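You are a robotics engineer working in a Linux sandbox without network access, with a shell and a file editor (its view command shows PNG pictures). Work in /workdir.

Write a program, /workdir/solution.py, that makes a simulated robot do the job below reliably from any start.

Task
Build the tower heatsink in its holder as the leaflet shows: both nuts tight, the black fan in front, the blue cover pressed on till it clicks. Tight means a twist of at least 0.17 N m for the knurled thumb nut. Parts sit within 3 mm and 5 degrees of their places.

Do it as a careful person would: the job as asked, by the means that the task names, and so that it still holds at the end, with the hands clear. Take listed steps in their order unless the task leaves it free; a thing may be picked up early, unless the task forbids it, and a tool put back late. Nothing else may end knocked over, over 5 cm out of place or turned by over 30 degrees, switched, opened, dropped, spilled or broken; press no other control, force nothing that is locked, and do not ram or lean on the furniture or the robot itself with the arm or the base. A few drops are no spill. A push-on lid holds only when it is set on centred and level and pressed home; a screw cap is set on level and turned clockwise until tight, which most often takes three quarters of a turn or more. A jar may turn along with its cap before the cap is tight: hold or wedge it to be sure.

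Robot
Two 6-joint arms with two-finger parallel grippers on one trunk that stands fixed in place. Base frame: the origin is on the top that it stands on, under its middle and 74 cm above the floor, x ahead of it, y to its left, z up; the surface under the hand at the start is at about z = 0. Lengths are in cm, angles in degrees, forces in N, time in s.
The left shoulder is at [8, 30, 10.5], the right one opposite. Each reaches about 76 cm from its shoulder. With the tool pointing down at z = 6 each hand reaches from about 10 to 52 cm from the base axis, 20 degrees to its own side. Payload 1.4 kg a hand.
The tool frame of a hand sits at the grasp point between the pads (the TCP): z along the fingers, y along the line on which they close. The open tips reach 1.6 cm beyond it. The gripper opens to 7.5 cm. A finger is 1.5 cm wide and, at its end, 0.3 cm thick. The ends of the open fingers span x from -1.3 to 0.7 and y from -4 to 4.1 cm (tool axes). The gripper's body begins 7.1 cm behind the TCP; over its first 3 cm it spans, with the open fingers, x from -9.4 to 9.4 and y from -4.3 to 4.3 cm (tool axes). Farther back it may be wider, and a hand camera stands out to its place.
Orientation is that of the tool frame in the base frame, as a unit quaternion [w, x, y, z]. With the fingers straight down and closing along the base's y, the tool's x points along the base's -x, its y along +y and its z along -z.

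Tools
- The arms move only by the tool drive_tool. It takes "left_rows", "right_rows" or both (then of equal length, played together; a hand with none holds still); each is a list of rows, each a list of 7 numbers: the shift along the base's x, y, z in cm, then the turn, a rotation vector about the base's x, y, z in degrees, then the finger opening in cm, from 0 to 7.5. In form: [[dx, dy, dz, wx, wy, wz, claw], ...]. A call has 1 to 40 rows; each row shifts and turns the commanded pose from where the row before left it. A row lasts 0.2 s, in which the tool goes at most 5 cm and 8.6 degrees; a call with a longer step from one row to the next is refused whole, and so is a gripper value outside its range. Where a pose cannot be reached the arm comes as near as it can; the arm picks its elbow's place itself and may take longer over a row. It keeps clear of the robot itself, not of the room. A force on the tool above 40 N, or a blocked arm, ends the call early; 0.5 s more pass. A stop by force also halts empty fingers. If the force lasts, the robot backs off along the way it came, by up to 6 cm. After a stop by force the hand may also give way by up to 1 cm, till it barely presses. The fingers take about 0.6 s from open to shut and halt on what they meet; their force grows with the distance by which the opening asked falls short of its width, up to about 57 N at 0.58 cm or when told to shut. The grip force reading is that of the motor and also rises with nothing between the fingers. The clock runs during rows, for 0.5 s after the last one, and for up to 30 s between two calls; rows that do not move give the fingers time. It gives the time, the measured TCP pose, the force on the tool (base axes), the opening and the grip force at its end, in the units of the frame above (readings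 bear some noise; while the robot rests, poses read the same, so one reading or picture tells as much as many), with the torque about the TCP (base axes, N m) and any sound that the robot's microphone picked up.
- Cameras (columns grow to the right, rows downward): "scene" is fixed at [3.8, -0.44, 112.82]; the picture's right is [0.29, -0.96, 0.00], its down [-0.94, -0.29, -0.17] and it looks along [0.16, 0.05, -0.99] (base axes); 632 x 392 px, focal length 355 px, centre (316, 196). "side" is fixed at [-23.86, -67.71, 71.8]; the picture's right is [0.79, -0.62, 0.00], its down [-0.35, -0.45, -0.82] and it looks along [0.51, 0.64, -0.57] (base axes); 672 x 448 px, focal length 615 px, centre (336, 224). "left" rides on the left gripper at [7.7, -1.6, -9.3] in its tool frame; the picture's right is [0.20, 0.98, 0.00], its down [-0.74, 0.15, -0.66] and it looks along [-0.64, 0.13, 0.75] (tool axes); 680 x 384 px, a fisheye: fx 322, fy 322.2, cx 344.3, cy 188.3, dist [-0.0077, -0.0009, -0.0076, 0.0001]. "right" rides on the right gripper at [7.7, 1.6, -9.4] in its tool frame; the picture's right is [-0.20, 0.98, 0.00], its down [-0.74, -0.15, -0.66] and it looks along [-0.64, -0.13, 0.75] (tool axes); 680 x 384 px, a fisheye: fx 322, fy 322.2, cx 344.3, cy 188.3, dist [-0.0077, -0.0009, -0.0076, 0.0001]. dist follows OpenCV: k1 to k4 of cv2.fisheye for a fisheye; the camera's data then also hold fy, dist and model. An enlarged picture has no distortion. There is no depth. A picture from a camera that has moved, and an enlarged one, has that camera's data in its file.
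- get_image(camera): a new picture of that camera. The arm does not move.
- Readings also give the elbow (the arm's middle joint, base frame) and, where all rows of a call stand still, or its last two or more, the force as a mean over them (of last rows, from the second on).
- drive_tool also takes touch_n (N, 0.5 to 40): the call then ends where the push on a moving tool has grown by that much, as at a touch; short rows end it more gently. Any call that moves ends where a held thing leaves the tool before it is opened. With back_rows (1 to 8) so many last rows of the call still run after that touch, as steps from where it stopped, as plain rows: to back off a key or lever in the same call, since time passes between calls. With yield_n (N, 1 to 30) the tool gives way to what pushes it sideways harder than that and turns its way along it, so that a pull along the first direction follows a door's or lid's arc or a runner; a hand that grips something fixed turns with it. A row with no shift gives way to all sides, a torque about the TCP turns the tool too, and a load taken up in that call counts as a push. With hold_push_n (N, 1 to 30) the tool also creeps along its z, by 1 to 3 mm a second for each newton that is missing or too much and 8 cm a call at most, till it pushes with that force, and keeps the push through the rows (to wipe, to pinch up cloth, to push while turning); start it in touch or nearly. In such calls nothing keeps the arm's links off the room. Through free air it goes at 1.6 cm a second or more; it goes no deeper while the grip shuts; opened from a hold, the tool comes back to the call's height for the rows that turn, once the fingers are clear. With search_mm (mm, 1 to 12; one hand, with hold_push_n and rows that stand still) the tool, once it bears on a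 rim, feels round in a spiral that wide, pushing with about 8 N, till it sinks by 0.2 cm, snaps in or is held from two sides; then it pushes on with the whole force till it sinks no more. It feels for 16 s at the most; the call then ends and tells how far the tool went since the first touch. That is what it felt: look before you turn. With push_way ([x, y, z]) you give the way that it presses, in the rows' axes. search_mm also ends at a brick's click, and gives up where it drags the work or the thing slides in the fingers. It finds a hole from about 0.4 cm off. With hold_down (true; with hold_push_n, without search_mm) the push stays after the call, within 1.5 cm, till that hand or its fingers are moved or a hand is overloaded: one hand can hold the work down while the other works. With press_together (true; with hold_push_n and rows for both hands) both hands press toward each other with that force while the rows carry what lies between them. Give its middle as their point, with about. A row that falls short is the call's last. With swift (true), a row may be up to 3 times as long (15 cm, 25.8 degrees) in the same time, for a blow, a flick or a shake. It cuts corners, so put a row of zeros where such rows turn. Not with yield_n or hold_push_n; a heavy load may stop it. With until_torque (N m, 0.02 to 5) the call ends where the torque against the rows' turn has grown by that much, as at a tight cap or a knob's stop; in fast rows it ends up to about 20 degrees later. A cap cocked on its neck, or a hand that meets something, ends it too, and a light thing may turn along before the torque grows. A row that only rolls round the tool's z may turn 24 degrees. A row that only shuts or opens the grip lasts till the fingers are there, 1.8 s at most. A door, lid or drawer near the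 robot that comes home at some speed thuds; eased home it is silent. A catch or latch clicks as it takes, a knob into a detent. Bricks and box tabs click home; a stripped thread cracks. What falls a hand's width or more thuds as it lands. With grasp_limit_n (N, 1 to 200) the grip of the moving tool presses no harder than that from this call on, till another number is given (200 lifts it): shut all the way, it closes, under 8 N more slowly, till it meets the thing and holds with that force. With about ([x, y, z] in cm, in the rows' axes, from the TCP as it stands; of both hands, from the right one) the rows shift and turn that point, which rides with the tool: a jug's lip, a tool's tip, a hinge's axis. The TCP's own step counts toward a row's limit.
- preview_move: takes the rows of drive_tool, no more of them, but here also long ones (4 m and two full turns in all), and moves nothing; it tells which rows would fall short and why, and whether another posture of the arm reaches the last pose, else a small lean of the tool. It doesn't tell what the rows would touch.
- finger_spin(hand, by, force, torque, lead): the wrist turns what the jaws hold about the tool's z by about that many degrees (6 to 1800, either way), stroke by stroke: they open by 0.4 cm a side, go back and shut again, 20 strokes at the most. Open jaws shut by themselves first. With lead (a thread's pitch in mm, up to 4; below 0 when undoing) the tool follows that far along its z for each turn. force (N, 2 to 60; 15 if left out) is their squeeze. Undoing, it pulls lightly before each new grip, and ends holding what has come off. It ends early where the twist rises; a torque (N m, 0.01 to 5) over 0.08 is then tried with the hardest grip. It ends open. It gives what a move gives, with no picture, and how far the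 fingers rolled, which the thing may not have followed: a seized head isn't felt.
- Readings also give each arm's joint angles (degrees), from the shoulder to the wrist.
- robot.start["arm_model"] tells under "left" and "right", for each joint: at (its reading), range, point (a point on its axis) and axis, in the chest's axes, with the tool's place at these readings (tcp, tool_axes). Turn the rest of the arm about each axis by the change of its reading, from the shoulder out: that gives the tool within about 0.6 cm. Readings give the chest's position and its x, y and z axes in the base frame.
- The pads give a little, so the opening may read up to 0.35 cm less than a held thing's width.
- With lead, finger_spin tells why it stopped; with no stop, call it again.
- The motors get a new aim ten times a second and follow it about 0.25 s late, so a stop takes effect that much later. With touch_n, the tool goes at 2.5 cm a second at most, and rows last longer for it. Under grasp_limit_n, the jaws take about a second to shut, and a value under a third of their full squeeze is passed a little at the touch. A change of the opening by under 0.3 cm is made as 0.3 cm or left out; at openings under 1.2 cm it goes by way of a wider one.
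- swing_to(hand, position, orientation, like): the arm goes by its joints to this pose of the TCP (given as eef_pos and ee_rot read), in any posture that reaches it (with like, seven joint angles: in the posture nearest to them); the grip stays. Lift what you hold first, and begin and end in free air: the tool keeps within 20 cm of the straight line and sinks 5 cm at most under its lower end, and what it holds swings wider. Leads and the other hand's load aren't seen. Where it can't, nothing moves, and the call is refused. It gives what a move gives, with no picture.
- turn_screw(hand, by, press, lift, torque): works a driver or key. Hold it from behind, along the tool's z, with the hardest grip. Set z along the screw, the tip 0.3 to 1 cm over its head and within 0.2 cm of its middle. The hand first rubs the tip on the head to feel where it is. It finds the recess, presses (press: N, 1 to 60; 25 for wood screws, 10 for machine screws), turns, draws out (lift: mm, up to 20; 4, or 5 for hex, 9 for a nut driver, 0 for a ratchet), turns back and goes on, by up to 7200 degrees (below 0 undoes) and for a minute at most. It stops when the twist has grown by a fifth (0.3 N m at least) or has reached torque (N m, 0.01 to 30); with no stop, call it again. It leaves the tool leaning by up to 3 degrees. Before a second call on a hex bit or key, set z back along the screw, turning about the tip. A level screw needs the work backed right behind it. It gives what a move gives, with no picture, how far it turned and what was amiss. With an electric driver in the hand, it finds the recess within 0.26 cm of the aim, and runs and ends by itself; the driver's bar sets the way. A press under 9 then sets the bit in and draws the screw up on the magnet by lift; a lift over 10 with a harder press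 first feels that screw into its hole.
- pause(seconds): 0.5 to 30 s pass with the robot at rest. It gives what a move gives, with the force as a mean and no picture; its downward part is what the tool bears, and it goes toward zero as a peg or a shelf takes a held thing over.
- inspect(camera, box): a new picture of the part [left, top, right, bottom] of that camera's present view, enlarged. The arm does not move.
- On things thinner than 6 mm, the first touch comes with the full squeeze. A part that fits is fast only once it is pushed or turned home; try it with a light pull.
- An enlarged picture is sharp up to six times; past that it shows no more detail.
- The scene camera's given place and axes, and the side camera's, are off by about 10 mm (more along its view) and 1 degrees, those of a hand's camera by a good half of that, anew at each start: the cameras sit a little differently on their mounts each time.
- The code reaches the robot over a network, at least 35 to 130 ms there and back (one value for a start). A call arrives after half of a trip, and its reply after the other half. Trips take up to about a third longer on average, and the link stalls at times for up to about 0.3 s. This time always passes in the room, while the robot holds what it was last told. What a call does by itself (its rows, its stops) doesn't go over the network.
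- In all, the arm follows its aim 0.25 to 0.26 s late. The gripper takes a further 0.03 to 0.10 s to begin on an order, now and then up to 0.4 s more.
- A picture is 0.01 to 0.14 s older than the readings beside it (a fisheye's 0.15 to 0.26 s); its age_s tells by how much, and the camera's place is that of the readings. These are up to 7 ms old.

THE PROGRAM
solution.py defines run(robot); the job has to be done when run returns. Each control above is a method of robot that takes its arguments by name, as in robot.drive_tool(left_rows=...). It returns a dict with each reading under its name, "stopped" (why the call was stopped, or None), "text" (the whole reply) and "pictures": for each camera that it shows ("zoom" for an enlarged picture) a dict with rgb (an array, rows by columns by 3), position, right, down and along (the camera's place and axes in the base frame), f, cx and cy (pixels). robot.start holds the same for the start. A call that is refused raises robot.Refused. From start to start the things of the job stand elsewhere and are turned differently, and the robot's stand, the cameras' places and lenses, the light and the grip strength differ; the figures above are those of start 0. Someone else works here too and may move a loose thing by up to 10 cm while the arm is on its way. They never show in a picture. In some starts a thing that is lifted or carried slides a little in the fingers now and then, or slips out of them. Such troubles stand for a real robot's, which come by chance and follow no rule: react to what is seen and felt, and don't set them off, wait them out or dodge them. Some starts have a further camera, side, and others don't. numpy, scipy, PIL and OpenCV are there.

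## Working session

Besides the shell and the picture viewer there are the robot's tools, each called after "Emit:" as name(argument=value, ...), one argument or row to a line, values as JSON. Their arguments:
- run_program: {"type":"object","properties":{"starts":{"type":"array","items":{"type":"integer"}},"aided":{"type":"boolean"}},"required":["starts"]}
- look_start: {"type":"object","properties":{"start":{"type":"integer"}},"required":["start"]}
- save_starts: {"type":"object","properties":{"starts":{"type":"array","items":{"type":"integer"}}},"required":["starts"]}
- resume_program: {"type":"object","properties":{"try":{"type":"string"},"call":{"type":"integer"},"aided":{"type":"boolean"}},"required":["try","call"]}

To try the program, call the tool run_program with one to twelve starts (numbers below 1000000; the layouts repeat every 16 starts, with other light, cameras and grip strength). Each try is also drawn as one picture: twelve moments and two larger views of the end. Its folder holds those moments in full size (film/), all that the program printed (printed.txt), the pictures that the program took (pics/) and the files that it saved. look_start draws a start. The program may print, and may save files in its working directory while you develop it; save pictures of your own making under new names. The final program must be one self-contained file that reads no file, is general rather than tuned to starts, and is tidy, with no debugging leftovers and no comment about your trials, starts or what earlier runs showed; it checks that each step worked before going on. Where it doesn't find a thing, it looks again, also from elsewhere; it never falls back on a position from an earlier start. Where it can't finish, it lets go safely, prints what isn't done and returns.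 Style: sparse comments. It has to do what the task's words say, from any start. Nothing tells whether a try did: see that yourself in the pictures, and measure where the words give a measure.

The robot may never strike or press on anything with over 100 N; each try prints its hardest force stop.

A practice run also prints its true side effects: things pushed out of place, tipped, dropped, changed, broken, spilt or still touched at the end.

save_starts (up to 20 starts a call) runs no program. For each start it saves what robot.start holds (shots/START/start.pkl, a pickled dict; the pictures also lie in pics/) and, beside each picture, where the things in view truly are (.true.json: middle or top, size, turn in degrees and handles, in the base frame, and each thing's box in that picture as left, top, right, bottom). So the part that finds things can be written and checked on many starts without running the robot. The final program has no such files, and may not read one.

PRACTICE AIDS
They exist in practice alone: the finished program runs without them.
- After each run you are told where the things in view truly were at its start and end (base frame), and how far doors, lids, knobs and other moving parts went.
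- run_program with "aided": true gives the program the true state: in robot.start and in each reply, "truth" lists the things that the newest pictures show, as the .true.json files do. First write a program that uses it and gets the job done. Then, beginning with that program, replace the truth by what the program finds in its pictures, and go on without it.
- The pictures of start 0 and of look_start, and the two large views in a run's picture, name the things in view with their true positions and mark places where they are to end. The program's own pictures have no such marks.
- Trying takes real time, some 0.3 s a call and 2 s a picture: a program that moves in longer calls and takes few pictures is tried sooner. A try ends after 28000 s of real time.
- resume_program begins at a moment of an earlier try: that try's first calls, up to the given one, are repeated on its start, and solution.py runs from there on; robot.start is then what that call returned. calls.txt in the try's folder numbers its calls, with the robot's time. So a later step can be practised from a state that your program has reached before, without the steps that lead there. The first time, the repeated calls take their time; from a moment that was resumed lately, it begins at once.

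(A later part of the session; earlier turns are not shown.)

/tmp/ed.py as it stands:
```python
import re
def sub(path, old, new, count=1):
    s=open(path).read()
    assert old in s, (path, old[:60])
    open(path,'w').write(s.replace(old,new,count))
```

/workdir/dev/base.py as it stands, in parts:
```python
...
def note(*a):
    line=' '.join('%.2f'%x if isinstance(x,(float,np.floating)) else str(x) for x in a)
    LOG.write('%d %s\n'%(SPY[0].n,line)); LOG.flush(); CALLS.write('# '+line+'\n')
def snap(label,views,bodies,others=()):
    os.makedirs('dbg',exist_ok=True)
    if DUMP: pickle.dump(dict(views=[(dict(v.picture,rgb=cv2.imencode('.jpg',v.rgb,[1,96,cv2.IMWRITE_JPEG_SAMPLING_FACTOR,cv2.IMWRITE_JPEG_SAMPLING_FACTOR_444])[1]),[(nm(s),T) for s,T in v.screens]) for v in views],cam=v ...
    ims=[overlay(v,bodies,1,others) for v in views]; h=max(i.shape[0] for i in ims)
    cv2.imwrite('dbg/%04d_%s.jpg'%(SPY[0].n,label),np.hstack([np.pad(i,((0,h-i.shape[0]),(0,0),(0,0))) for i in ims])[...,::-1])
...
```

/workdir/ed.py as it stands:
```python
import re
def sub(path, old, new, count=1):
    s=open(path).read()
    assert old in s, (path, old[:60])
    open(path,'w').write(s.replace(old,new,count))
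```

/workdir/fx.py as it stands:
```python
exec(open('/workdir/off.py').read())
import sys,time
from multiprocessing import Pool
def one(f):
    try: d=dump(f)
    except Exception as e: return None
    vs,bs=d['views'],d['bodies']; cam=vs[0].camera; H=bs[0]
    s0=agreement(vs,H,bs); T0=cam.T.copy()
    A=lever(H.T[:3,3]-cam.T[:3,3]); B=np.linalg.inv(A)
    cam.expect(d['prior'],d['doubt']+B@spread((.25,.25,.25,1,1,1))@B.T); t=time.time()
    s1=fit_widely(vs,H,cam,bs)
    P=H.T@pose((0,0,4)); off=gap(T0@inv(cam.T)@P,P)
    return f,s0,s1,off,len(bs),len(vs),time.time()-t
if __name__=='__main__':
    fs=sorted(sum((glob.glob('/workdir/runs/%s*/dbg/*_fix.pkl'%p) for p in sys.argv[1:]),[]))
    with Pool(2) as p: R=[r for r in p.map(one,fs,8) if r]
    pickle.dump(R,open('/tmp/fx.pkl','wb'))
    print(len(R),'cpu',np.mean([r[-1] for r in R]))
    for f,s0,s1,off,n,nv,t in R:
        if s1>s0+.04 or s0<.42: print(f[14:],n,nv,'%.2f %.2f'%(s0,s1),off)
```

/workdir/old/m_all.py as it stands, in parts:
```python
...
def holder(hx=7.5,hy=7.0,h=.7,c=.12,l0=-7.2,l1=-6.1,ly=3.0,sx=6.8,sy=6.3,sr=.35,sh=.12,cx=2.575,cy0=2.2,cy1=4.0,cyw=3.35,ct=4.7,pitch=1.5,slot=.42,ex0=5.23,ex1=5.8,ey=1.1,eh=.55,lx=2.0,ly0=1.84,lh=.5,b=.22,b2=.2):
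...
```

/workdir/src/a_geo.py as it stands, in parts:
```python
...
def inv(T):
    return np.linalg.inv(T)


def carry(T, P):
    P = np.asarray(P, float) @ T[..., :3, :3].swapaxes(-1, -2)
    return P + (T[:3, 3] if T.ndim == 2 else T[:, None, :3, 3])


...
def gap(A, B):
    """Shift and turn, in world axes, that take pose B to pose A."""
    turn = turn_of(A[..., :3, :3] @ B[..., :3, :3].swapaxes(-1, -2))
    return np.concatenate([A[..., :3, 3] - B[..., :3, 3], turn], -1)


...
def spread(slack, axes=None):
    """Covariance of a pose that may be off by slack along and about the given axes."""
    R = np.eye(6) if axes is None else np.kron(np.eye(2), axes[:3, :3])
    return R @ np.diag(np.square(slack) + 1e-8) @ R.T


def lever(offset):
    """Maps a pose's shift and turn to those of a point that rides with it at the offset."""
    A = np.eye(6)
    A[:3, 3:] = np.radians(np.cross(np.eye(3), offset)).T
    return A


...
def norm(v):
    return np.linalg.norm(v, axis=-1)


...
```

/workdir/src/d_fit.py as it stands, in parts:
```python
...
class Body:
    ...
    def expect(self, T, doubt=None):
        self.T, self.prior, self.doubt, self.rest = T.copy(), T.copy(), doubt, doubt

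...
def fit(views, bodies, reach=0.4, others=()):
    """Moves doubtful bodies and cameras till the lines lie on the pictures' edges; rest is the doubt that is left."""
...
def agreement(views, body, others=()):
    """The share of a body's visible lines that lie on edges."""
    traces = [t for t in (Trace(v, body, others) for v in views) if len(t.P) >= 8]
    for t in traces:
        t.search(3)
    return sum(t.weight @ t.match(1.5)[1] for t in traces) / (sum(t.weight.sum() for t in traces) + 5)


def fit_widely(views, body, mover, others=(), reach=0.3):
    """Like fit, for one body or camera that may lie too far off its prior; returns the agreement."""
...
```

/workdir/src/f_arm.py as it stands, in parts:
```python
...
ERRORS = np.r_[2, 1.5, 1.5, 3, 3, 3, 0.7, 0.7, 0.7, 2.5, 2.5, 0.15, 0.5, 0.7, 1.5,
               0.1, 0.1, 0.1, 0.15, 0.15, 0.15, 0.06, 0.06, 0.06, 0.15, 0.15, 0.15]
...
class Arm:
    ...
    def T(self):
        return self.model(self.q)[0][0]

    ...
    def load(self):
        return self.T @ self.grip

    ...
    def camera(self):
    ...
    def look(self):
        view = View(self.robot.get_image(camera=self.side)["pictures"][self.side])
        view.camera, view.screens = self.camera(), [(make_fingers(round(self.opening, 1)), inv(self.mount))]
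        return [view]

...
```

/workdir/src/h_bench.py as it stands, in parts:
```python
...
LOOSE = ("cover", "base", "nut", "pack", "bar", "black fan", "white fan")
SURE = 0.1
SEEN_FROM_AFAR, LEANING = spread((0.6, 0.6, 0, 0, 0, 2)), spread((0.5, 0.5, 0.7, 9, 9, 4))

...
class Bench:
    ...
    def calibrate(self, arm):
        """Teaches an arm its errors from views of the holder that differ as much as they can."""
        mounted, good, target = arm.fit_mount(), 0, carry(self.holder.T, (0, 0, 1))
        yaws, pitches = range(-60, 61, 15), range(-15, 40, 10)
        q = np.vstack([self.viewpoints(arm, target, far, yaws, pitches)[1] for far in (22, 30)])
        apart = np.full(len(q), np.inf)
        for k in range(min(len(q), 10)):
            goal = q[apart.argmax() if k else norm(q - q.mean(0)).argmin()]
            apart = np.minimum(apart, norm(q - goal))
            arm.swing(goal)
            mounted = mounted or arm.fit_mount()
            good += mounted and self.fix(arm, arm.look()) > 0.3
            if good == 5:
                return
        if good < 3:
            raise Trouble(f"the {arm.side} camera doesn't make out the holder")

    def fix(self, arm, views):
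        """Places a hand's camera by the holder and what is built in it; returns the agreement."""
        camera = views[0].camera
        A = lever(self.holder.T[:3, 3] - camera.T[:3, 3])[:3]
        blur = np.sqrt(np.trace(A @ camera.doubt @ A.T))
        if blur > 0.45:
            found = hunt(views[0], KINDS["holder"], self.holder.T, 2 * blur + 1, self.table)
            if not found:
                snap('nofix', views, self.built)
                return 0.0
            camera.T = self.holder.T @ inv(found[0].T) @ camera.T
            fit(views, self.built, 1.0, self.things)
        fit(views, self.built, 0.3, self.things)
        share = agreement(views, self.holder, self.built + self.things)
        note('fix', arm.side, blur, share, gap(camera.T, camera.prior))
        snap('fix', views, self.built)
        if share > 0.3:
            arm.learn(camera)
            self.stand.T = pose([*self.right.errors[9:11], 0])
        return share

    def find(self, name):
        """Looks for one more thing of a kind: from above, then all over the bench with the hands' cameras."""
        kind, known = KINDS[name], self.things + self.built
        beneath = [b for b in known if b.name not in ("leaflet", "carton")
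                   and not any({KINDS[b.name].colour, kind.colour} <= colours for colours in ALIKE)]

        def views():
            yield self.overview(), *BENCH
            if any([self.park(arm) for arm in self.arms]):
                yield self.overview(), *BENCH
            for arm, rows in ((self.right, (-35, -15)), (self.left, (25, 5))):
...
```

```bash
cd /workdir && sed -i 's/if s1>s0+.04 or s0<.42:/if s1>s0+.04:/' fx.py && OMP_NUM_THREADS=1 OPENBLAS_NUM_THREADS=1 timeout 570 python3 fx.py 048 053 054 055 058 062; python3 - <<'EOF'
import pickle,numpy as np
R=pickle.load(open('/tmp/fx.pkl','rb'))
for n in sorted({(r[4],r[5]) for r in R}):
    a=np.array([r[1:3] for r in R if (r[4],r[5])==n]); print(n,len(a),np.percentile(a[:,0],[0,5,25,50,95]).round(2))
EOF
```

```text
902 cpu 0.4831682425116224
048_start29/dbg/0369_fix.pkl 7 2 0.44 0.49 [ 0.01  0.   -0.04  0.13 -0.08  0.22]
048_start30/dbg/0042_fix.pkl 1 1 0.56 0.62 [ 0.02 -0.2   0.08  0.06  0.4  -0.08]
048_start30/dbg/0211_fix.pkl 5 2 0.62 0.67 [ 0.03  0.06 -0.1   0.06 -0.01 -0.29]
048_start30/dbg/0609_fix.pkl 11 2 0.73 0.78 [ 0.01  0.06 -0.   -0.2  -0.04  0.25]
048_start32/dbg/0192_fix.pkl 5 2 0.67 0.73 [-0.01 -0.    0.02  0.15  0.13 -0.23]
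048_start32/dbg/0205_fix.pkl 5 2 0.52 0.57 [ 0.    0.   -0.04 -0.13 -0.15 -0.05]
053_start31/dbg/0408_fix.pkl 7 2 0.47 0.52 [-0.   -0.01 -0.05  0.13 -0.28  0.16]
053_start33/dbg/0572_fix.pkl 8 2 0.68 0.72 [ 0.01  0.06 -0.01 -0.22  0.01  0.22]
053_start45/dbg/0022_fix.pkl 1 1 0.28 0.57 [-0.16 -0.03  0.55 -1.11 -0.21  0.04]
053_start45/dbg/0187_fix.pkl 5 2 0.58 0.66 [ 0.    0.04 -0.07  0.06 -0.13 -0.22]
053_start45/dbg/0345_fix.pkl 7 2 0.50 0.54 [ 0.   -0.01 -0.03  0.07 -0.06  0.18]
053_start45/dbg/0501_fix.pkl 9 2 0.76 0.80 [-0.    0.04  0.01 -0.22 -0.06  0.13]
054_start35/dbg/0523_fix.pkl 10 2 0.74 0.79 [ 0.01  0.05  0.   -0.24 -0.02  0.2 ]
054_start36/dbg/0202_fix.pkl 5 2 0.50 0.56 [ 0.    0.   -0.04 -0.06 -0.19 -0.01]
054_start36/dbg/0502_fix.pkl 8 2 0.68 0.73 [ 0.01  0.05 -0.01 -0.22 -0.01  0.18]
054_start37/dbg/0686_fix.pkl 11 2 0.77 0.82 [ 0.04  0.03  0.02 -0.24  0.19  0.31]
054_start38/dbg/0090_fix.pkl 2 2 0.58 0.62 [ 0.02 -0.    0.01 -0.06  0.26  0.24]
054_start38/dbg/0322_fix.pkl 7 2 0.52 0.57 [ 0.01 -0.01 -0.04  0.12 -0.03  0.26]
054_start38/dbg/0527_fix.pkl 10 2 0.73 0.78 [ 0.01  0.07  0.01 -0.35 -0.03  0.19]
054_start40/dbg/0188_fix.pkl 5 2 0.62 0.69 [ 0.01 -0.02 -0.04  0.08  0.03 -0.12]
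055_start43/dbg/0202_fix.pkl 5 2 0.50 0.54 [-0.   -0.   -0.03 -0.05 -0.16  0.11]
055_start44/dbg/0020_fix.pkl 1 1 0.52 0.61 [ 0.01  0.55  0.06 -1.29 -0.13  0.16]
055_start44/dbg/0022_fix.pkl 1 1 0.41 0.59 [-0.65  0.01 -0.05 -0.17  0.25  0.19]
055_start44/dbg/0024_fix.pkl 1 1 0.50 0.62 [-0.07  0.29  0.2  -0.38 -0.11  0.01]
055_start44/dbg/0026_fix.pkl 1 1 0.50 0.59 [-0.12  0.06  0.02 -0.58 -0.22  0.19]
055_start44/dbg/0059_fix.pkl 1 2 0.48 0.70 [-0.    0.36  0.01 -0.33 -0.01  0.13]
055_start44/dbg/0065_fix.pkl 1 2 0.53 0.66 [-0.02  0.22  0.01 -0.23 -0.14 -0.04]
055_start44/dbg/0081_fix.pkl 1 2 0.53 0.67 [-0.02  0.21  0.   -0.12 -0.1  -0.  ]
055_start46/dbg/0217_fix.pkl 5 2 0.49 0.54 [-0.01 -0.   -0.03 -0.1  -0.08  0.11]
058_start50/dbg/0762_fix.pkl 10 2 0.74 0.79 [ 0.    0.06 -0.   -0.2  -0.03  0.22]
058_start52/dbg/0024_fix.pkl 1 1 0.54 0.66 [-0.06  0.26  0.18 -0.51 -0.08  0.1 ]
058_start52/dbg/0026_fix.pkl 1 1 0.55 0.68 [-0.    0.34  0.08 -0.67  0.24  0.03]
058_start52/dbg/0423_fix.pkl 7 2 0.55 0.59 [ 0.01 -0.01 -0.04  0.1  -0.13  0.18]
062_start54/dbg/0057_fix.pkl 1 2 0.28 0.69 [-0.05 -0.2   0.14 -0.07  0.32 -0.23]
062_start54/dbg/0580_fix.pkl 10 2 0.76 0.81 [ 0.    0.06 -0.01 -0.11 -0.08  0.28]
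062_start55/dbg/0018_fix.pkl 1 1 0.53 0.62 [-0.16  0.35  0.26 -0.16  0.64 -0.35]
062_start57/dbg/0581_fix.pkl 10 2 0.76 0.81 [ 0.01  0.04 -0.   -0.1  -0.01  0.24]
062_start58/dbg/0254_fix.pkl 5 2 0.46 0.50 [ 0.   -0.   -0.04 -0.03 -0.22 -0.1 ]
062_start59/dbg/0137_fix.pkl 3 2 0.08 0.47 [-0.   -0.   -0.62  0.39  0.78  0.22]
062_start59/dbg/0143_fix.pkl 3 2 0.57 0.61 [-0.07 -0.03  0.05  0.02  0.02  0.1 ]
(1, 1) 361 [0.28 0.54 0.57 0.6  0.68]
(1, 2) 74 [0.28 0.54 0.68 0.7  0.73]
(2, 2) 35 [0.54 0.56 0.59 0.61 0.64]
(3, 2) 36 [0.08 0.55 0.57 0.59 0.63]
(4, 2) 34 [0.53 0.56 0.58 0.59 0.65]
(5, 2) 73 [0.46 0.49 0.52 0.61 0.73]
(6, 2) 38 [0.53 0.54 0.55 0.58 0.62]
(7, 2) 38 [0.44 0.47 0.49 0.52 0.55]
(8, 2) 32 [0.63 0.65 0.67 0.69 0.71]
(9, 2) 32 [0.74 0.75 0.76 0.77 0.8 ]
(10, 2) 31 [0.72 0.73 0.75 0.77 0.8 ]
(11, 2) 30 [0.72 0.73 0.76 0.77 0.81]
(12, 2) 30 [0.55 0.56 0.62 0.64 0.68]
(13, 2) 29 [0.54 0.56 0.6  0.63 0.67]
(14, 2) 29 [0. 0. 0. 0. 0.]
```

```bash
cd /workdir && cat > /tmp/e.py <<'EOF'
exec(open('/workdir/ed.py').read())
B='/workdir/src/h_bench.py'
sub(B,'''        camera = views[0].camera
        A = lever(self.holder.T[:3, 3] - camera.T[:3, 3])[:3]
        blur = np.sqrt(np.trace(A @ camera.doubt @ A.T))
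''','''        camera, others, middle = views[0].camera, self.built + self.things, carry(self.holder.T, 3 * Z)
        A = lever(middle - camera.T[:3, 3])
        blur = np.sqrt(np.trace(A[:3] @ camera.doubt @ A[:3].T))
''')
sub(B,'''        fit(views, self.built, 0.3, self.things)
        share = agreement(views, self.holder, self.built + self.things)
        note('fix', arm.side, blur, share, gap(camera.T, camera.prior))
        snap('fix', views, self.built)
        if share > 0.3:
''','''        fit(views, self.built, 0.3, self.things)
        share = agreement(views, self.holder, others)
        # The lines may have caught on the wrong edges, and the arm may have learnt from such a fit before.
        for _ in range(3):
            first = copy.copy(camera)
            camera.expect(first.T, inv(A) @ ASTRAY @ inv(A).T)
            better = fit_widely(views, self.holder, camera, others) > max(share + 0.04, 0.4)
            if not better or norm(carry(camera.T @ inv(first.T), middle) - middle) < 0.15:
                vars(camera).update(vars(first))
                break
            note('REFIX', share, agreement(views, self.holder, others), carry(camera.T @ inv(first.T), middle) - middle)
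            arm.doubt += 0.03 * np.diag(ERRORS ** 2)
            vars(camera).update(vars(arm.camera()), T=camera.T)
            fit(views, self.built, 0.1, self.things)
            share = agreement(views, self.holder, others)
        note('fix', arm.side, blur, share, gap(camera.T, camera.prior))
        snap('fix', views, self.built)
        if share > FIXED:
''')
sub(B,"self.fix(arm, arm.look()) > 0.3","self.fix(arm, arm.look()) > FIXED")
sub(B,'''SURE = 0.1
''','''SURE, FIXED = 0.1, 0.38
ASTRAY = spread((0.35, 0.35, 0.3, 1, 1, 1))
''')
EOF
python3 /tmp/e.py; sed -n 1,3p runs/064_start61/log.txt | cut -c1-900; awk '$1>=43 && $1<=82' runs/064_start61/log.txt | cut -c1-200; ls runs/064_start61/pics | sed -n 1,70p | tr '\n' ' '; cat vw.py; cat src/g_find.py
```

```text
11 survey holder 0.77 leaflet 0.71 carton 0.82 carton 0.68 rack 1.55 cover 0.89 base 0.74 nut 0.91 nut 0.90 pack 0.91 pack 0.88 pack 0.87 pack 0.86 black fan 0.68 white fan 0.83
11 [('leaflet', array([ 52.41, -11.14]), 0), ('carton', array([47.42, 44.09]), 0), ('carton', array([ 48.1 , -59.08]), 1), ('rack', array([44.1, 18.9]), 0), ('cover', array([41.35,  2.86]), 174), ('base', array([12.58,  7.16]), 141), ('nut', array([28.47,  6.07]), 0), ('nut', array([15.8 , -0.43]), -3), ('pack', array([ 31.64, -23.31]), 52), ('pack', array([ 38.61, -36.34]), 76), ('pack', array([ 19.46, -13.86]), 6), ('pack', array([ 20.02, -31.43]), 152), ('black fan', array([ 45.77, -25.6 ]), -15), ('white fan', array([ 52.47, -41.44]), -147), ('pipe', array([40.1 , 18.87]), 0), ('pipe', array([44.1, 18.9]), 0), ('pipe', array([48.1 , 18.94]), 0), ('holder', array([ 36.78, -10.19]), 0)]
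18 fix left 5.52 0.52 [ 0.75  1.25 -0.16  2.33  2.85 -2.63]
49 find bar
57 find bar (np.float64(0.6100957758656095), array([ 20.15, -47.94]))
63 examine bar
63 find bar
65 find bar
67 find bar
69 find bar
71 find bar
74 find bar (np.float64(0.5715692732992563), array([42.43, 23.33]))
80 examine bar 2:0.73 0:0.62 0:0.52 1:0.50 2:0.49 2:0.49 2:0.49 2:0.49
80 fine 2 0.73 0.24 [166.58   1.1    0.74]
80 chosen 2 [166.58   1.1    0.74] 
80 CHECKPOINT step00 t=254 real=446 cpu=214 rss=352
80 goal 3.00
000_left.json 000_left.png 000_right.json 000_right.png 000_scene.json 000_scene.png 000_side.json 000_side.png 007_scene.json 007_scene.png 008_zoom.json 008_zoom.png 009_zoom.json 009_zoom.png 010_zoom.json 010_zoom.png 011_zoom.json 011_zoom.png 012_zoom.json 012_zoom.png 013_zoom.json 013_zoom.png 016_left.json 016_left.png 018_left.json 018_left.png 022_left.json 022_left.png 024_left.json 024_left.png 027_left.json 027_left.png 029_left.json 029_left.png 031_left.json 031_left.png 035_right.json 035_right.png 037_right.json 037_right.png 041_right.json 041_right.png 043_right.json 043_right.png 046_right.json 046_right.png 048_right.json 048_right.png 051_right.json 051_right.png 052_scene.json 052_scene.png 053_zoom.json 053_zoom.png 054_zoom.json 054_zoom.png 055_zoom.json 055_zoom.png 056_zoom.json 056_zoom.png 057_zoom.json 057_zoom.png 058_zoom.json 058_zoom.png 061_scene.json 061_scene.png 062_zoom.json 062_zoom.png 063_zoom.json 063_zoom.png import sys,glob,cv2,numpy as np
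R=sorted(glob.glob('/workdir/runs/*'))[-1]
args=sys.argv[1:]
if args[0].startswith("r="): R=sorted(glob.glob("/workdir/runs/%s*"%args.pop(0)[2:]))[0]
W=1300
if args[0].startswith('w='): W=int(args.pop(0)[2:])
ims=[cv2.imread(sorted(glob.glob(R+'/dbg/*'+a+'*jpg') or glob.glob(R+'/pics/*'+a+'*png') or glob.glob(R+'/'+a))[0]) for a in args]
rows=[];row=[]
for i in ims:
    if row and sum(k.shape[1] for k in row)+i.shape[1]>1400: rows.append(row); row=[]
    row.append(i)
rows.append(row)
rows=[np.hstack([np.pad(i,((0,max(k.shape[0] for k in r)-i.shape[0]),(0,0),(0,0))) for i in r]) for r in rows]
w=max(r.shape[1] for r in rows); o=np.vstack([np.pad(r,((0,0),(0,w-r.shape[1]),(0,0))) for r in rows])
k=min(1,W/w); cv2.imwrite('/workdir/v/a.png',cv2.resize(o,None,fx=k,fy=k,interpolation=cv2.INTER_AREA))

# ---------------------------------------------------------------- finding things

# Colours as (log red/green, log blue/green).
HUES = dict(grey=(-0.03, 0), yellow=(0, -0.5), brown=(0.24, -0.35), copper=(0.5, -0.45), red=(1, 0.05),
            blue=(-0.5, 0.6))
ALIKE = ({"blue"}, {"black"}, {"grey", "white"}, {"copper", "brass"})


class Kind:
    """How a thing looks: its shape, its colour, points that show this colour, and the turn after which it repeats."""

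    def __init__(self, shape, colour, patch, period, count=1, least=0.5):
        self.shape, self.colour, self.count, self.least = SHAPES[shape], colour, count, least
        self.lay(np.eye(4), patch.reshape(-1, 3), period)

    def lay(self, rest, patch, period):
        self.rest, self.patch, self.period = rest, patch, period
        self.yaws = np.arange(0, period, 8) if period > 0 else np.arange(period, 1 - period, 3)
        self.doubt = ON_TABLE if len(self.yaws) > 1 else spread((3, 3, 0, 0, 0, 0.4))
        corners = carry(rest, self.shape.corners)
        low, high = corners.min(0) - 0.5, corners.max(0) + 0.5
        ring = lattice((low[0], high[0]), (low[1], high[1]), (0, carry(rest, patch)[:, 2].max()), 7)
        ring = carry(inv(rest), ring[((ring == low) | (ring == high))[:, :2].any(1)])
        self.ring = ring[self.shape.distance(ring, 9) < 1.5]

    def fallen(self, turn):
        other, corners = copy.copy(self), carry(pose(turn=turn), self.shape.corners)
        shift = -np.r_[(corners.min(0) + corners.max(0))[:2] / 2, corners[:, 2].min()]
        other.lay(pose(shift, turn), self.patch - 0.4 * Z, 360)
        return other


FAN_BODY = lattice((-1.5, 0.4), (-3.5, 3.5), (0.5, 7.5), 4)
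KINDS = {
    "holder": Kind("holder", "yellow", lattice((-5.5, 7), (-6.5, 6.5), PLATE, 7), -12),
    "leaflet": Kind("leaflet", "white", lattice(0, (-20, 20), (1, 18), 8) @ [X, Y, (0.5, 0, 1)], -6, least=0.35),
    "carton": Kind("carton", "gold", lattice((-16, 16), (-8, 8), 9, 7), -3, 2, least=0.15),
    "rack": Kind("rack", "black", lattice((-5.6, 5.6), (-4.7, 4.7), RACK_PLATE, 7), -12, least=0.3),
    "cover": Kind("cover", "blue", lattice((-2, 2), (-3.2, 3.2), 1.4), 180),
    "base": Kind("base", "copper", lattice((-2.3, 2.3), (-1.4, 1.4), 1.0), 180),
    "nut": Kind("nut", "brass", lattice((-0.6, 0.6), (-0.6, 0.6), NUT_H, 4), 1, 2),
    "pack": Kind("pack", "grey", lattice((-2.2, 2.2), (-3.6, 3.6), PACK_H, 6), 180, 4),
    "bar": Kind("bar", "grey", lattice((-4.8, 4.8), (-1, 1), 0.9, 6), 180),
    "black fan": Kind("fan", "black", FAN_BODY, 360, least=0.42),
    "white fan": Kind("fan", "white", FAN_BODY, 360),
    "pipe": Kind("pipe", "copper", lattice(0, 0, (4.5, 11), 12)[:, None] + [LEG_Y * Y, -LEG_Y * Y], 0, 0),
}
ON_SIDE, ON_BACK, ON_FRONT, ON_HEAD = (90, 0, 0), (0, 90, 0), (0, -90, 0), (180, 0, 0)
FALLS = {"base": (ON_SIDE, (129, 0, 0)), "pipe": (ON_BACK,), "bar": (ON_SIDE, ON_HEAD), "nut": (ON_SIDE, ON_HEAD),
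         "pack": (ON_SIDE, ON_BACK), "cover": (ON_SIDE, ON_BACK, ON_HEAD),
         "black fan": (ON_FRONT, ON_BACK, ON_HEAD), "white fan": (ON_FRONT, ON_BACK, ON_HEAD)}
# The ways in which a part can rest on the table; the further back, the more it takes to stand it up.
RESTS = {name: [KINDS[name]] * (name != "pipe") + [KINDS[name].fallen(turn) for turn in turns]
         for name, turns in FALLS.items()}


def chroma(rgb):
    logs = np.log(cv2.GaussianBlur(rgb.astype(np.float32), (0, 0), 1) + 10)
    return logs[..., ::2] - logs[..., 1:2]


def table_hue(view):
    values = view.sample(chroma(view.rgb), view.project(lattice((10, 45), (-35, 35), 0, 60)))
    counts, a, b = np.histogram2d(*values.T, 30, [(-2, 1), (-2, 1)])
    i, j = np.unravel_index(counts.argmax(), counts.shape)
    return np.median(values[norm(values - (a[i], b[j])) < 0.25], 0)


def paint(view, colour, table):
    """For each pixel, how far it has the colour."""
    if not view.paints:
        hue = chroma(view.rgb)
        nearest = norm(hue[:, :, None] - np.float32([table, *HUES.values()])).argmin(2)
        maps = {name: nearest == k for k, name in enumerate(("table", *HUES))}
        green = view.rgb[..., 1]
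        level = np.median(green[maps["table"]]) if maps["table"].mean() > 0.03 else 130
        maps["black"] = (maps["grey"] | (green < 0.22 * level)) & (green < 0.55 * level)
        maps["white"] = maps["grey"] & (green > 0.6 * level)
        maps["copper"] |= maps["brown"] | (view.rgb.min(2) > 215) & (green > 245)
        maps["copper"] &= cv2.blur(maps["red"].astype(np.float32), (7, 7)) < 0.1
        maps["gold"] = maps["yellow"] | maps["copper"]
        # Brass that glints is as pale as the holder, but it makes only a small spot.
        spot = 1.3 - 5 * cv2.blur(maps["yellow"].astype(np.float32), (101, 101))
        maps["brass"] = maps["copper"] + maps["yellow"] * np.clip(np.maximum(-0.8 - 2.5 * hue[..., 1], spot), 0.3, 1)
        view.paints = {name: np.minimum(m, view.rgb.any(2)).astype(np.float32) for name, m in maps.items()}
    return view.paints[colour]


def from_above(views, low, high, grain=0.11):
    """Joins views from one camera into one that looks straight down on a part of the table."""
    eye = views[0].camera.T[:3, 3]
    x, y = np.meshgrid(*(np.arange(b - grain / 2, a, -grain) for a, b in zip(low, high)), indexing="ij")
    rgb, best = np.zeros(x.shape + (3,), np.float32), np.zeros(x.shape)
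    for view in views:
        u = view.project(np.dstack([x, y, 0 * x]))
        inside, colours = view.inside(u, 1), view.sample(view.rgb, u).astype(np.float32)
        shared = inside & (best > 0)
        if shared.sum() > 500:
            colours *= np.median((rgb[shared] + 1) / (colours[shared] + 1), 0)
        merit = inside * (np.minimum(u, view.size - u).min(-1) + 1) * view.f[0] ** 4
        rgb[merit > best] = colours[merit > best]
        best = np.maximum(best, merit)
    cy, cx = (np.array(high) - eye[:2]) / grain
    return View(dict(rgb=np.clip(rgb, 0, 255).astype(np.uint8), position=eye, right=-Y, down=-X, along=-Z,
                     f=eye[2] / grain, cx=cx, cy=cy))


def showing(view, P, others):
    """Which of these points the view shows."""
    eye, seen = view.camera.T[:3, 3], view.inside(view.project(P))
    for shape, T in view.covers(others):
        seen &= ~shape.hides(carry(inv(T), eye), carry(inv(T), P))
    return seen


def likeness(view, kind, T, shifts, table, blur=1, others=()):
    """How well colour and edges match a thing at pose T, for each shift."""
    body, colours = Body(kind.shape, T), paint(view, kind.colour, table)
    trace = Trace(view, body, others)
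    patch, ring = carry(T, kind.patch), carry(T, kind.ring)
    eye = carry(inv(T), view.camera.T[:3, 3])
    ring = ring[showing(view, ring, others) & ~kind.shape.hides(eye, eye + 1.5 * (kind.ring - eye), 0.15)]
    patch = patch[showing(view, patch, others)]
    if min(len(trace.P), len(patch), len(ring)) < 6:
        return np.zeros(len(shifts)), np.zeros(len(shifts))
    inner, outer = (view.sample(colours, view.project(P + shifts[:, None])).mean(1) for P in (patch, ring))
    some = slice(None, None, len(trace.P) // 120 + 1)
    c = view.contrast(view.project(trace.world[some] + shifts[:, None]), trace.normal[some], blur)
    return inner - outer, (c ** 2 / (c ** 2 + 20 ** 2)) @ trace.weight[some] / trace.weight[some].sum()


def disc(radius, step):
    span = np.arange(-(radius // step), radius // step + 1) * step
    return np.array([(a, b, 0) for a in span for b in span if a * a + b * b <= radius ** 2])


def hunt(view, kind, T, radius, table, yaws=None, others=()):
    """Bodies that stand within radius of T and match the picture, with their scores; the best first."""
    middle = (T @ inv(kind.rest))[:3, 3]
    pixels = view.pixels(middle)
    step = max(2.5 / pixels, radius / 11)
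    shifts, blur = disc(radius, step), int(np.clip(0.5 * step * pixels, 1, 6))
    yaws = kind.yaws if yaws is None else np.array(yaws)
    poses = [swivelled(T, middle, yaw * Z) for yaw in yaws]
    scores = np.array([sum(likeness(view, kind, turned, shifts, table, blur, others)) for turned in poses])
    found, best = [], scores.max()
    while len(found) < 4 and scores.max() > max(0.5, best - 0.25):
        k, i = np.unravel_index(scores.argmax(), scores.shape)
        scores[np.ix_(abs(wrap(yaws - yaws[k], max(kind.period, 180))) < 20, norm(shifts - shifts[i]) < 1 + step)] = 0
        found.append(Body(kind.shape, pose(shifts[i]) @ poses[k], kind.doubt))
    doubt, view.camera.doubt = view.camera.doubt, None
    for body in found:
        fit([view], [body], 1.5 * step + 0.15, others)
        body.kind = kind
        body.score = rating([view], body, table, others)
    view.camera.doubt = doubt
    return sorted(found, key=lambda b: -b.score)


def rating(views, body, table, others):
    colour = np.mean([likeness(view, body.kind, body.T, np.zeros((1, 3)), table, 1, others)[0][0] for view in views])
    return np.sqrt(max(colour, 0) * agreement(views, body, others))


def search(view, kinds, low, high, table, known=(), count=1, beneath=()):
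    """The best matches of a thing between two corners of the table; of the known things it may lie on those beneath."""
    kind, rivals = kinds[0], [b for b in known if b not in beneath]
    middle, size = carry(kind.rest, kind.patch.mean(0)), np.sort(np.ptp(kind.patch, axis=0))[1:]
    x, y = np.meshgrid(*(np.arange(a, b, 0.3) for a, b in zip(low, high)), indexing="ij")
    P = np.dstack([x, y, 0 * x + middle[2]])
    colours = view.sample(paint(view, kind.colour, table), view.project(P))
    eye = view.camera.T[:3, 3]
    for shape, T in view.covers(rivals):
        rays = eye + 1.3 * (P[colours > 0] - eye)
        colours[colours > 0] *= ~shape.hides(carry(inv(T), eye), carry(inv(T), rays), 0.3)
    core, rim = (cv2.GaussianBlur(colours, (0, 0), k * np.sqrt(size.prod())) for k in (0.85, 2.5))
    heat, found, radius = core - rim, [], 0.35 * size.max() + 1.2
    for _ in range(count + 16):
        at = np.unravel_index(heat.argmax(), heat.shape)
        if heat[at] < (0.1 if kind.count else 0.04) or sum(b.score > kind.least + 0.15 for b in found) >= count:
            break
        heat[np.hypot(x - x[at], y - y[at]) < radius] = 0
        T = flat(x[at], y[at])
        T[2, 3] = PLATE * any(b.gaps(carry(T, [[0.4 * Z]]), np.zeros(1)) < 0 for b in beneath)
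        for body in [b for k in kinds for b in hunt(view, k, T @ k.rest, radius, table, others=known)[:1]]:
            share = showing(view, carry(body.T, body.kind.patch), known).mean()
            body.score *= min(0.6 + 0.5 * share, 1)
            if share > 0.45 and not any(pierces(body, *cover) for cover in view.covers([])):
                found.append(body)
        found.sort(key=lambda b: -b.score)
        found = [b for k, b in enumerate(found) if not any(overlap(b, c) for c in [*found[:k], *rivals])]
    return [b for b in found[:count] if b.score > kind.least]


def sweep(view, kind, low, high, table):
    """The best match, if any, of a large thing that stands between two corners of the table."""
    found = [b for x, y in tiles(low, high, 15) for b in hunt(view, kind, flat(x, y), 11, table)]
    return sorted((b for b in found if b.score > kind.least), key=lambda b: -b.score)[:1]


def pierces(body, shape, T):
    return (shape.distance(carry(inv(T) @ body.T, 0.8 * body.shape.skin + [0, 0, 0.05]), 1) < 0).any()


def overlap(a, b):
    return pierces(a, b.shape, b.T) or pierces(b, a.shape, a.T)
```

```bash
cd /workdir && ls runs/064_start61/pics | grep png | sed -n 36,60p | tr '\n' ' '; python3 vw.py r=064_start61 007_scene 011_zoom 010_zoom 000_scene
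```

```text
064_zoom.png 065_zoom.png 066_zoom.png 067_zoom.png 070_right.png 071_zoom.png 073_right.png 074_zoom.png 077_right.png 079_right.png 082_right.png 084_right.png 088_left.png 091_left.png 092_zoom.png 094_left.png 095_zoom.png 099_left.png 101_left.png 106_left.png 110_left.png 111_zoom.png 116_left.png 117_zoom.png 127_left.png 
```

View /workdir/v/a.png

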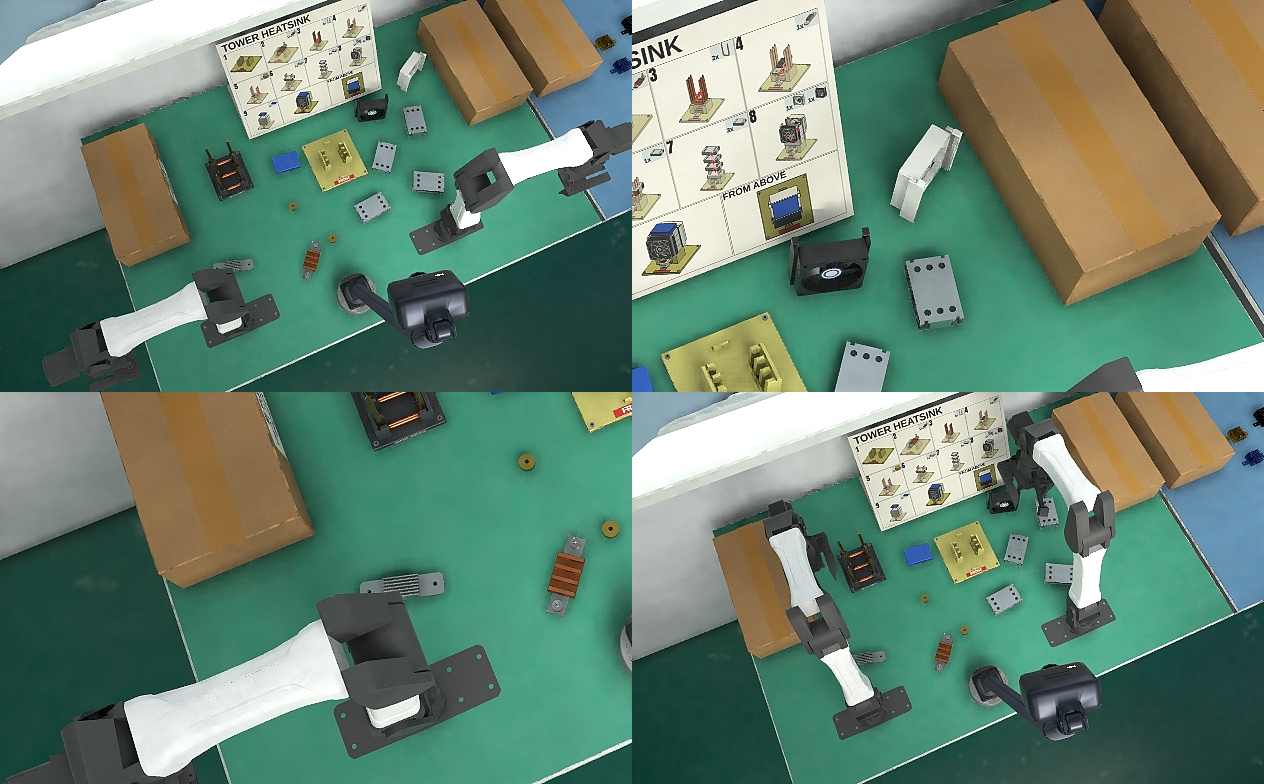

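```bash
cd /workdir && awk '$1>=700' runs/064_start62/log.txt | cut -c1-200; ls runs/064_start62/pics | grep png | tail -24 | tr '\n' ' '
```

```text
700 width 2.43 2.51
702 grip white fan 0.64 [ 0.01  0.03  0.   -0.25 -0.02  0.38] 0.69 [ 0.02  0.09 -0.02 -0.65 -0.13  0.57]
702 CHECKPOINT held12 t=1442 real=1588 cpu=231 rss=410
702 goal 1.28
702 rrt 5 2.20
705 grip white fan 0.61 [-0.02  0.01  0.04 -0.16 -0.03  0.32] 0.67 [ 0.04  0.08 -0.04 -0.41 -0.45  0.79]
705 watchers 46 [ 0.5  -0.8  -0.33]
708 hook [ 0.29  0.31  1.08 -3.78 -0.15  0.21] [-1.5  -1.08 -2.22] [ 0.02 -0.03  0.02]
710 fix left 0.17 0.62 [ 0.06 -0.03  0.02 -0.03  0.1   0.07]
710 watch 0.54 [-0.07 -0.03  0.08  0.27  0.65  0.07] [0.03 0.05 0.03 0.15 0.16 0.15]
715 hook [ 0.12  0.26 -0.21 -4.08  0.29 -0.01] [1.84 0.85 0.4 ] [-0.01  0.02  0.04]
716 hook [ 0.19 -0.32 -0.16 -3.85 -0.01 -0.37] [1.86 2.14 0.47] [ 0.03  0.   -0.06]
717 hook [ 0.19 -0.33 -0.67 -2.99 -0.1  -0.56] [1.95 1.89 0.63] [ 0.02  0.04 -0.06]
719 lower [-0.05  0.01 -0.04  0.03  0.06 -0.44] [2.16 1.1  0.14]
723 seated white fan 0.57 0.57 [ 0.   -0.03 -0.08  0.17  0.31  1.29] 
723 CHECKPOINT step12 t=1487 real=1671 cpu=238 rss=410
724 goal 3.00
727 study black fan 0.66 0.66 [ 0.08 -0.25  0.   -0.   -0.   -0.62]
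727 goal 2.04
729 study black fan 0.60 0.60 [-0.11  0.03 -0.   -0.   -0.    0.15]
731 grasp miss [-0.08 -0.06 -0.14 -0.27  0.53  0.33]
732 width 2.43 2.51
734 grip black fan 0.58 [-0.07  0.05  0.12 -0.12 -0.01 -0.18] 0.62 [-0.14  0.03  0.2  -0.4  -0.16 -0.42]
734 CHECKPOINT held13 t=1510 real=1688 cpu=243 rss=410
734 goal 1.24
734 rrt 1 2.20
735 HEARD thud
735 STOP stopped in row 6 (right hand): the held thing left the tool; the commanded pose is now the measured one
735 TROUBLE the black fan slipped out of the fingers
737 slipped at [ 38.13 -24.27  17.33]
744 find black fan
752 find black fan
754 find black fan
756 find black fan
758 find black fan
760 find black fan
763 find black fan
765 find black fan
767 find black fan
769 find black fan
769 GAVE UP the black fan is nowhere to be seen
787_right.png 792_right.png 796_scene.png 797_zoom.png 798_zoom.png 799_zoom.png 800_zoom.png 801_zoom.png 802_zoom.png 804_scene.png 805_zoom.png 806_zoom.png 807_zoom.png 808_zoom.png 809_zoom.png 810_zoom.png 812_right.png 814_right.png 817_right.png 819_right.png 822_left.png 824_left.png 826_left.png 828_left.png 
```

```bash
cd /workdir && awk '$1>=610' runs/064_start64/log.txt | grep -v "hook\|lower\|goal" | cut -c1-200; ls runs/064_start64/pics | grep png | tail -74 | tr '\n' ' '
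```

```text
612 seated white fan 0.51 0.51 [ 0.02 -0.08 -0.13  0.01  0.99  0.05] 
612 CHECKPOINT step12 t=1338 real=1448 cpu=120 rss=321
612 relay black fan right 0.56 0 [14.   -2.73  0.  ] [ 0.  0. 60.] True -90 20
616 study black fan 0.70 0.70 [-0.04 -0.12 -0.   -0.   -0.   -0.53]
618 study black fan 0.63 0.63 [-0.07  0.09 -0.   -0.   -0.    0.19]
620 grasp miss [-0.01  0.05 -0.05 -0.12  0.02  0.03]
621 width 2.44 2.51
623 grip black fan 0.56 [-0.04  0.02  0.01 -0.37 -0.03  0.15] 0.57 [-0.02  0.03 -0.01 -0.5   0.59  0.21]
623 rrt 5 2.20
624 STOP stopped in row 5 (right hand): the held thing left the tool; the commanded pose is now the measured one
624 TROUBLE the black fan slipped out of the fingers
626 slipped at [ 34.64 -17.84  11.82]
633 find black fan (np.float64(0.6243676508847112), array([ 34.5 , -18.42]))
639 examine black fan 2:0.58 2:0.58 2:0.43 2:0.43 2:0.40 2:0.40 1:0.36 2:0.35
639 fine 2 0.58 0.45 [ 68.81  78.21 -58.43]
639 fine 2 0.58 0.45 [ 68.81  78.21 -58.43]
639 chosen 2 [ 68.81  78.21 -58.43] 
639 find black fan
647 find black fan (np.float64(0.6273855832339038), array([ 34.5 , -18.42]))
653 examine black fan 2:0.57 2:0.57 2:0.44 2:0.44 2:0.40 2:0.40 2:0.36 2:0.36
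653 fine 2 0.57 0.47 [ 68.88  78.23 -58.46]
653 fine 2 0.57 0.47 [ 68.88  78.23 -58.46]
653 chosen 2 [ 68.88  78.23 -58.46] 
653 find black fan
653 relay black fan right 0.15 0 [15.36 -2.73  0.  ] [0. 0. 0.] False 90 15
656 study black fan 0.57 0.57 [-0.19 -0.31 -0.    0.    0.   -0.24]
658 study black fan 0.52 0.52 [-0.2   0.03 -0.    0.    0.    0.61]
660 grasp miss [0.11 0.08 0.19 0.49 0.05 0.29]
661 width 2.98 2.51
663 grip black fan 0.14 [-0.07 -0.04 -0.09 -0.31  0.02  0.78] 0.33 [-0.25  0.46 -0.33 -4.   -1.49  0.29]
663 SLID
663 rrt 0 2.20
668 study black fan 0.36 0.36 [-0.8   0.41 -0.   -0.   -0.    0.04]
674 examine black fan 3:0.49 3:0.43 0:0.36 3:0.29 3:0.28 0:0.28 3:0.27 0:0.26
674 fine 3 0.49 0.41 [-179.6    -1.78  -10.24]
674 fine 3 0.43 0.41 [-179.6    -1.79  -10.24]
674 chosen 3 [-179.6    -1.78  -10.24] 
696 relay black fan left 0.63 1 [23.8   8.6   5.28] [-132.84  -28.95  -83.24] True 270 15
700 study black fan 0.60 0.60 [ 0.21  0.08 -0.    0.   -0.    0.17]
702 study black fan 0.68 0.68 [-0.02  0.05 -0.   -0.    0.   -0.1 ]
704 grasp miss [ 0.07  0.02 -0.12  0.52 -0.39  0.13]
705 width 2.41 2.51
707 grip black fan 0.52 [-0.01  0.02  0.03 -0.09 -0.17  0.18] 0.52 [-0.02  0.01  0.04 -0.19 -0.27  0.22]
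717 examine black fan 1:0.50 1:0.49 1:0.49 1:0.49 1:0.44 1:0.44 2:0.39 2:0.38
717 fine 1 0.50 0.20 [-111.18  -28.48 -111.18]
717 fine 1 0.49 0.20 [ 22.54 -87.94  22.54]
717 fine 1 0.49 0.20 [ 22.54 -87.94  22.54]
717 fine 1 0.49 0.20 [-111.18  -28.48 -111.18]
717 fine 1 0.44 0.26 [-115.78  -29.87 -107.53]
717 fine 1 0.44 0.38 [ 22.77 -87.65  22.05]
717 chosen 1 [ 22.77 -87.65  22.05] 
717 relay black fan left 0.88 0 [14.    3.82  0.  ] [ 0.  0. 60.] True 0 40
720 study black fan 0.57 0.57 [-0.3  -0.01 -0.    0.    0.   -0.28]
723 study black fan 0.59 0.59 [ 0.03  0.02 -0.    0.    0.    0.33]
725 grasp miss [ 0.01  0.03 -0.12  0.13  0.26  0.37]
726 width 0.48 0.58
728 grip black fan 0.36 [ 0.02  0.03 -0.02 -0.13  0.05  0.26] 0.36 [ 0.04  0.04 -0.01 -0.29  0.23  0.28]
733 study black fan 0.18 0.18 [-0.61 -1.53 -0.    0.    0.    0.4 ]
739 examine black fan 3:0.19 1:0.13 3:0.12 1:0.12 3:0.11 2:0.10 2:0.10 3:0.08
743 study black fan 0
750 find black fan (np.float64(0.5074326807541448), array([ 9.39, -4.63]))
756 examine black fan 1:0.57 1:0.57 1:0.55 1:0.55 1:0.53 1:0.53 2:0.47 1:0.46
756 fine 1 0.57 0.35 [ 47.2  -80.74  47.2 ]
756 fine 1 0.57 0.35 [ 47.2  -80.74  47.2 ]
756 fine 1 0.55 0.35 [-90.38 -52.71 -90.38]
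756 fine 1 0.55 0.35 [-90.38 -52.71 -90.38]
756 fine 1 0.53 0.42 [ 47.33 -80.58  47.04]
756 fine 1 0.53 0.42 [ 47.33 -80.58  47.04]
756 chosen 1 [ 47.33 -80.58  47.04] 
756 find black fan
764 find black fan (np.float64(0.5786983471779301), array([ 9.41, -4.64]))
767 rrt 5 2.20
770 examine black fan 1:0.44 1:0.44 1:0.44 1:0.41 2:0.39 1:0.38 2:0.36 2:0.36
770 fine 1 0.44 0.16 [ 46.81 -80.89  46.81]
770 fine 1 0.44 0.18 [-90.72 -52.39 -90.72]
770 fine 1 0.44 0.17 [-90.75 -52.36 -90.75]
770 fine 2 0.39 0.15 [-46.85  80.88  46.85]
770 fine 1 0.38 0.10 [ 47.55 -80.6   47.55]
770 fine 2 0.36 0.12 [ 89.98  53.09 -89.98]
770 fine 2 0.36 0.13 [ 90.07  53.01 -90.07]
770 fine 2 0.34 0.13 [-110.64   29.24  110.64]
770 fine 1 0.41 0.19 [-94.1  -52.6  -86.85]
770 fine 2 0.35 0.19 [-46.53  82.89  48.02]
770 chosen 1 [-90.72 -52.39 -90.72] 
770 find black fan
771 relay black fan right 0.42 0 [16.73 20.18  0.  ] [  0.   0. -30.] True 0 25
775 study black fan 0.51 0.51 [-0.15 -0.08 -0.    0.   -0.   -0.02]
777 study black fan 0.47 0.47 [ 0.08 -0.11 -0.    0.   -0.   -0.42]
779 grasp miss [-0.02 -0.   -0.02  0.03  0.04 -0.15]
780 width 0.48 0.58
782 grip black fan 0.36 [ 0.05  0.02  0.02 -0.02  0.12  0.02] 0.36 [ 0.05  0.03  0.03 -0.06  0.19 -0.05]
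787 study black fan 0.30 0.30 [-1.1   0.85  0.   -0.    0.    1.22]
793 examine black fan 2:0.24 1:0.22 0:0.21 1:0.20 0:0.20 3:0.20 2:0.19 3:0.19
797 study black fan 0
804 find black fan
812 find black fan
814 find black fan
816 find black fan
818 find black fan
820 find black fan
823 find black fan
825 find black fan
827 find black fan
829 find black fan
831 find black fan
831 GAVE UP the black fan is nowhere to be seen
729_right.png 730_zoom.png 732_right.png 733_zoom.png 759_left.png 761_left.png 766_left.png 773_left.png 774_zoom.png 776_left.png 777_zoom.png 780_left.png 783_left.png 788_left.png 793_left.png 795_left.png 796_zoom.png 798_left.png 799_zoom.png 804_right.png 805_scene.png 806_zoom.png 807_zoom.png 808_zoom.png 809_zoom.png 810_zoom.png 811_zoom.png 813_right.png 814_zoom.png 816_right.png 817_zoom.png 819_scene.png 820_zoom.png 821_zoom.png 822_zoom.png 823_zoom.png 824_zoom.png 825_zoom.png 827_left.png 828_zoom.png 830_left.png 831_zoom.png 836_right.png 838_right.png 843_right.png 849_right.png 851_right.png 852_zoom.png 854_right.png 855_zoom.png 859_right.png 860_scene.png 861_zoom.png 862_zoom.png 863_zoom.png 864_zoom.png 865_zoom.png 866_zoom.png 868_scene.png 869_zoom.png 870_zoom.png 871_zoom.png 872_zoom.png 873_zoom.png 874_zoom.png 876_right.png 878_right.png 880_right.png 882_right.png 885_left.png 887_left.png 889_left.png 891_left.png 893_left.png 
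```

```bash
cd /workdir && python3 vw.py r=064_start62 804_scene 806_zoom 812_right 817_right 819_right 814_right
```

```text
(no output)
```

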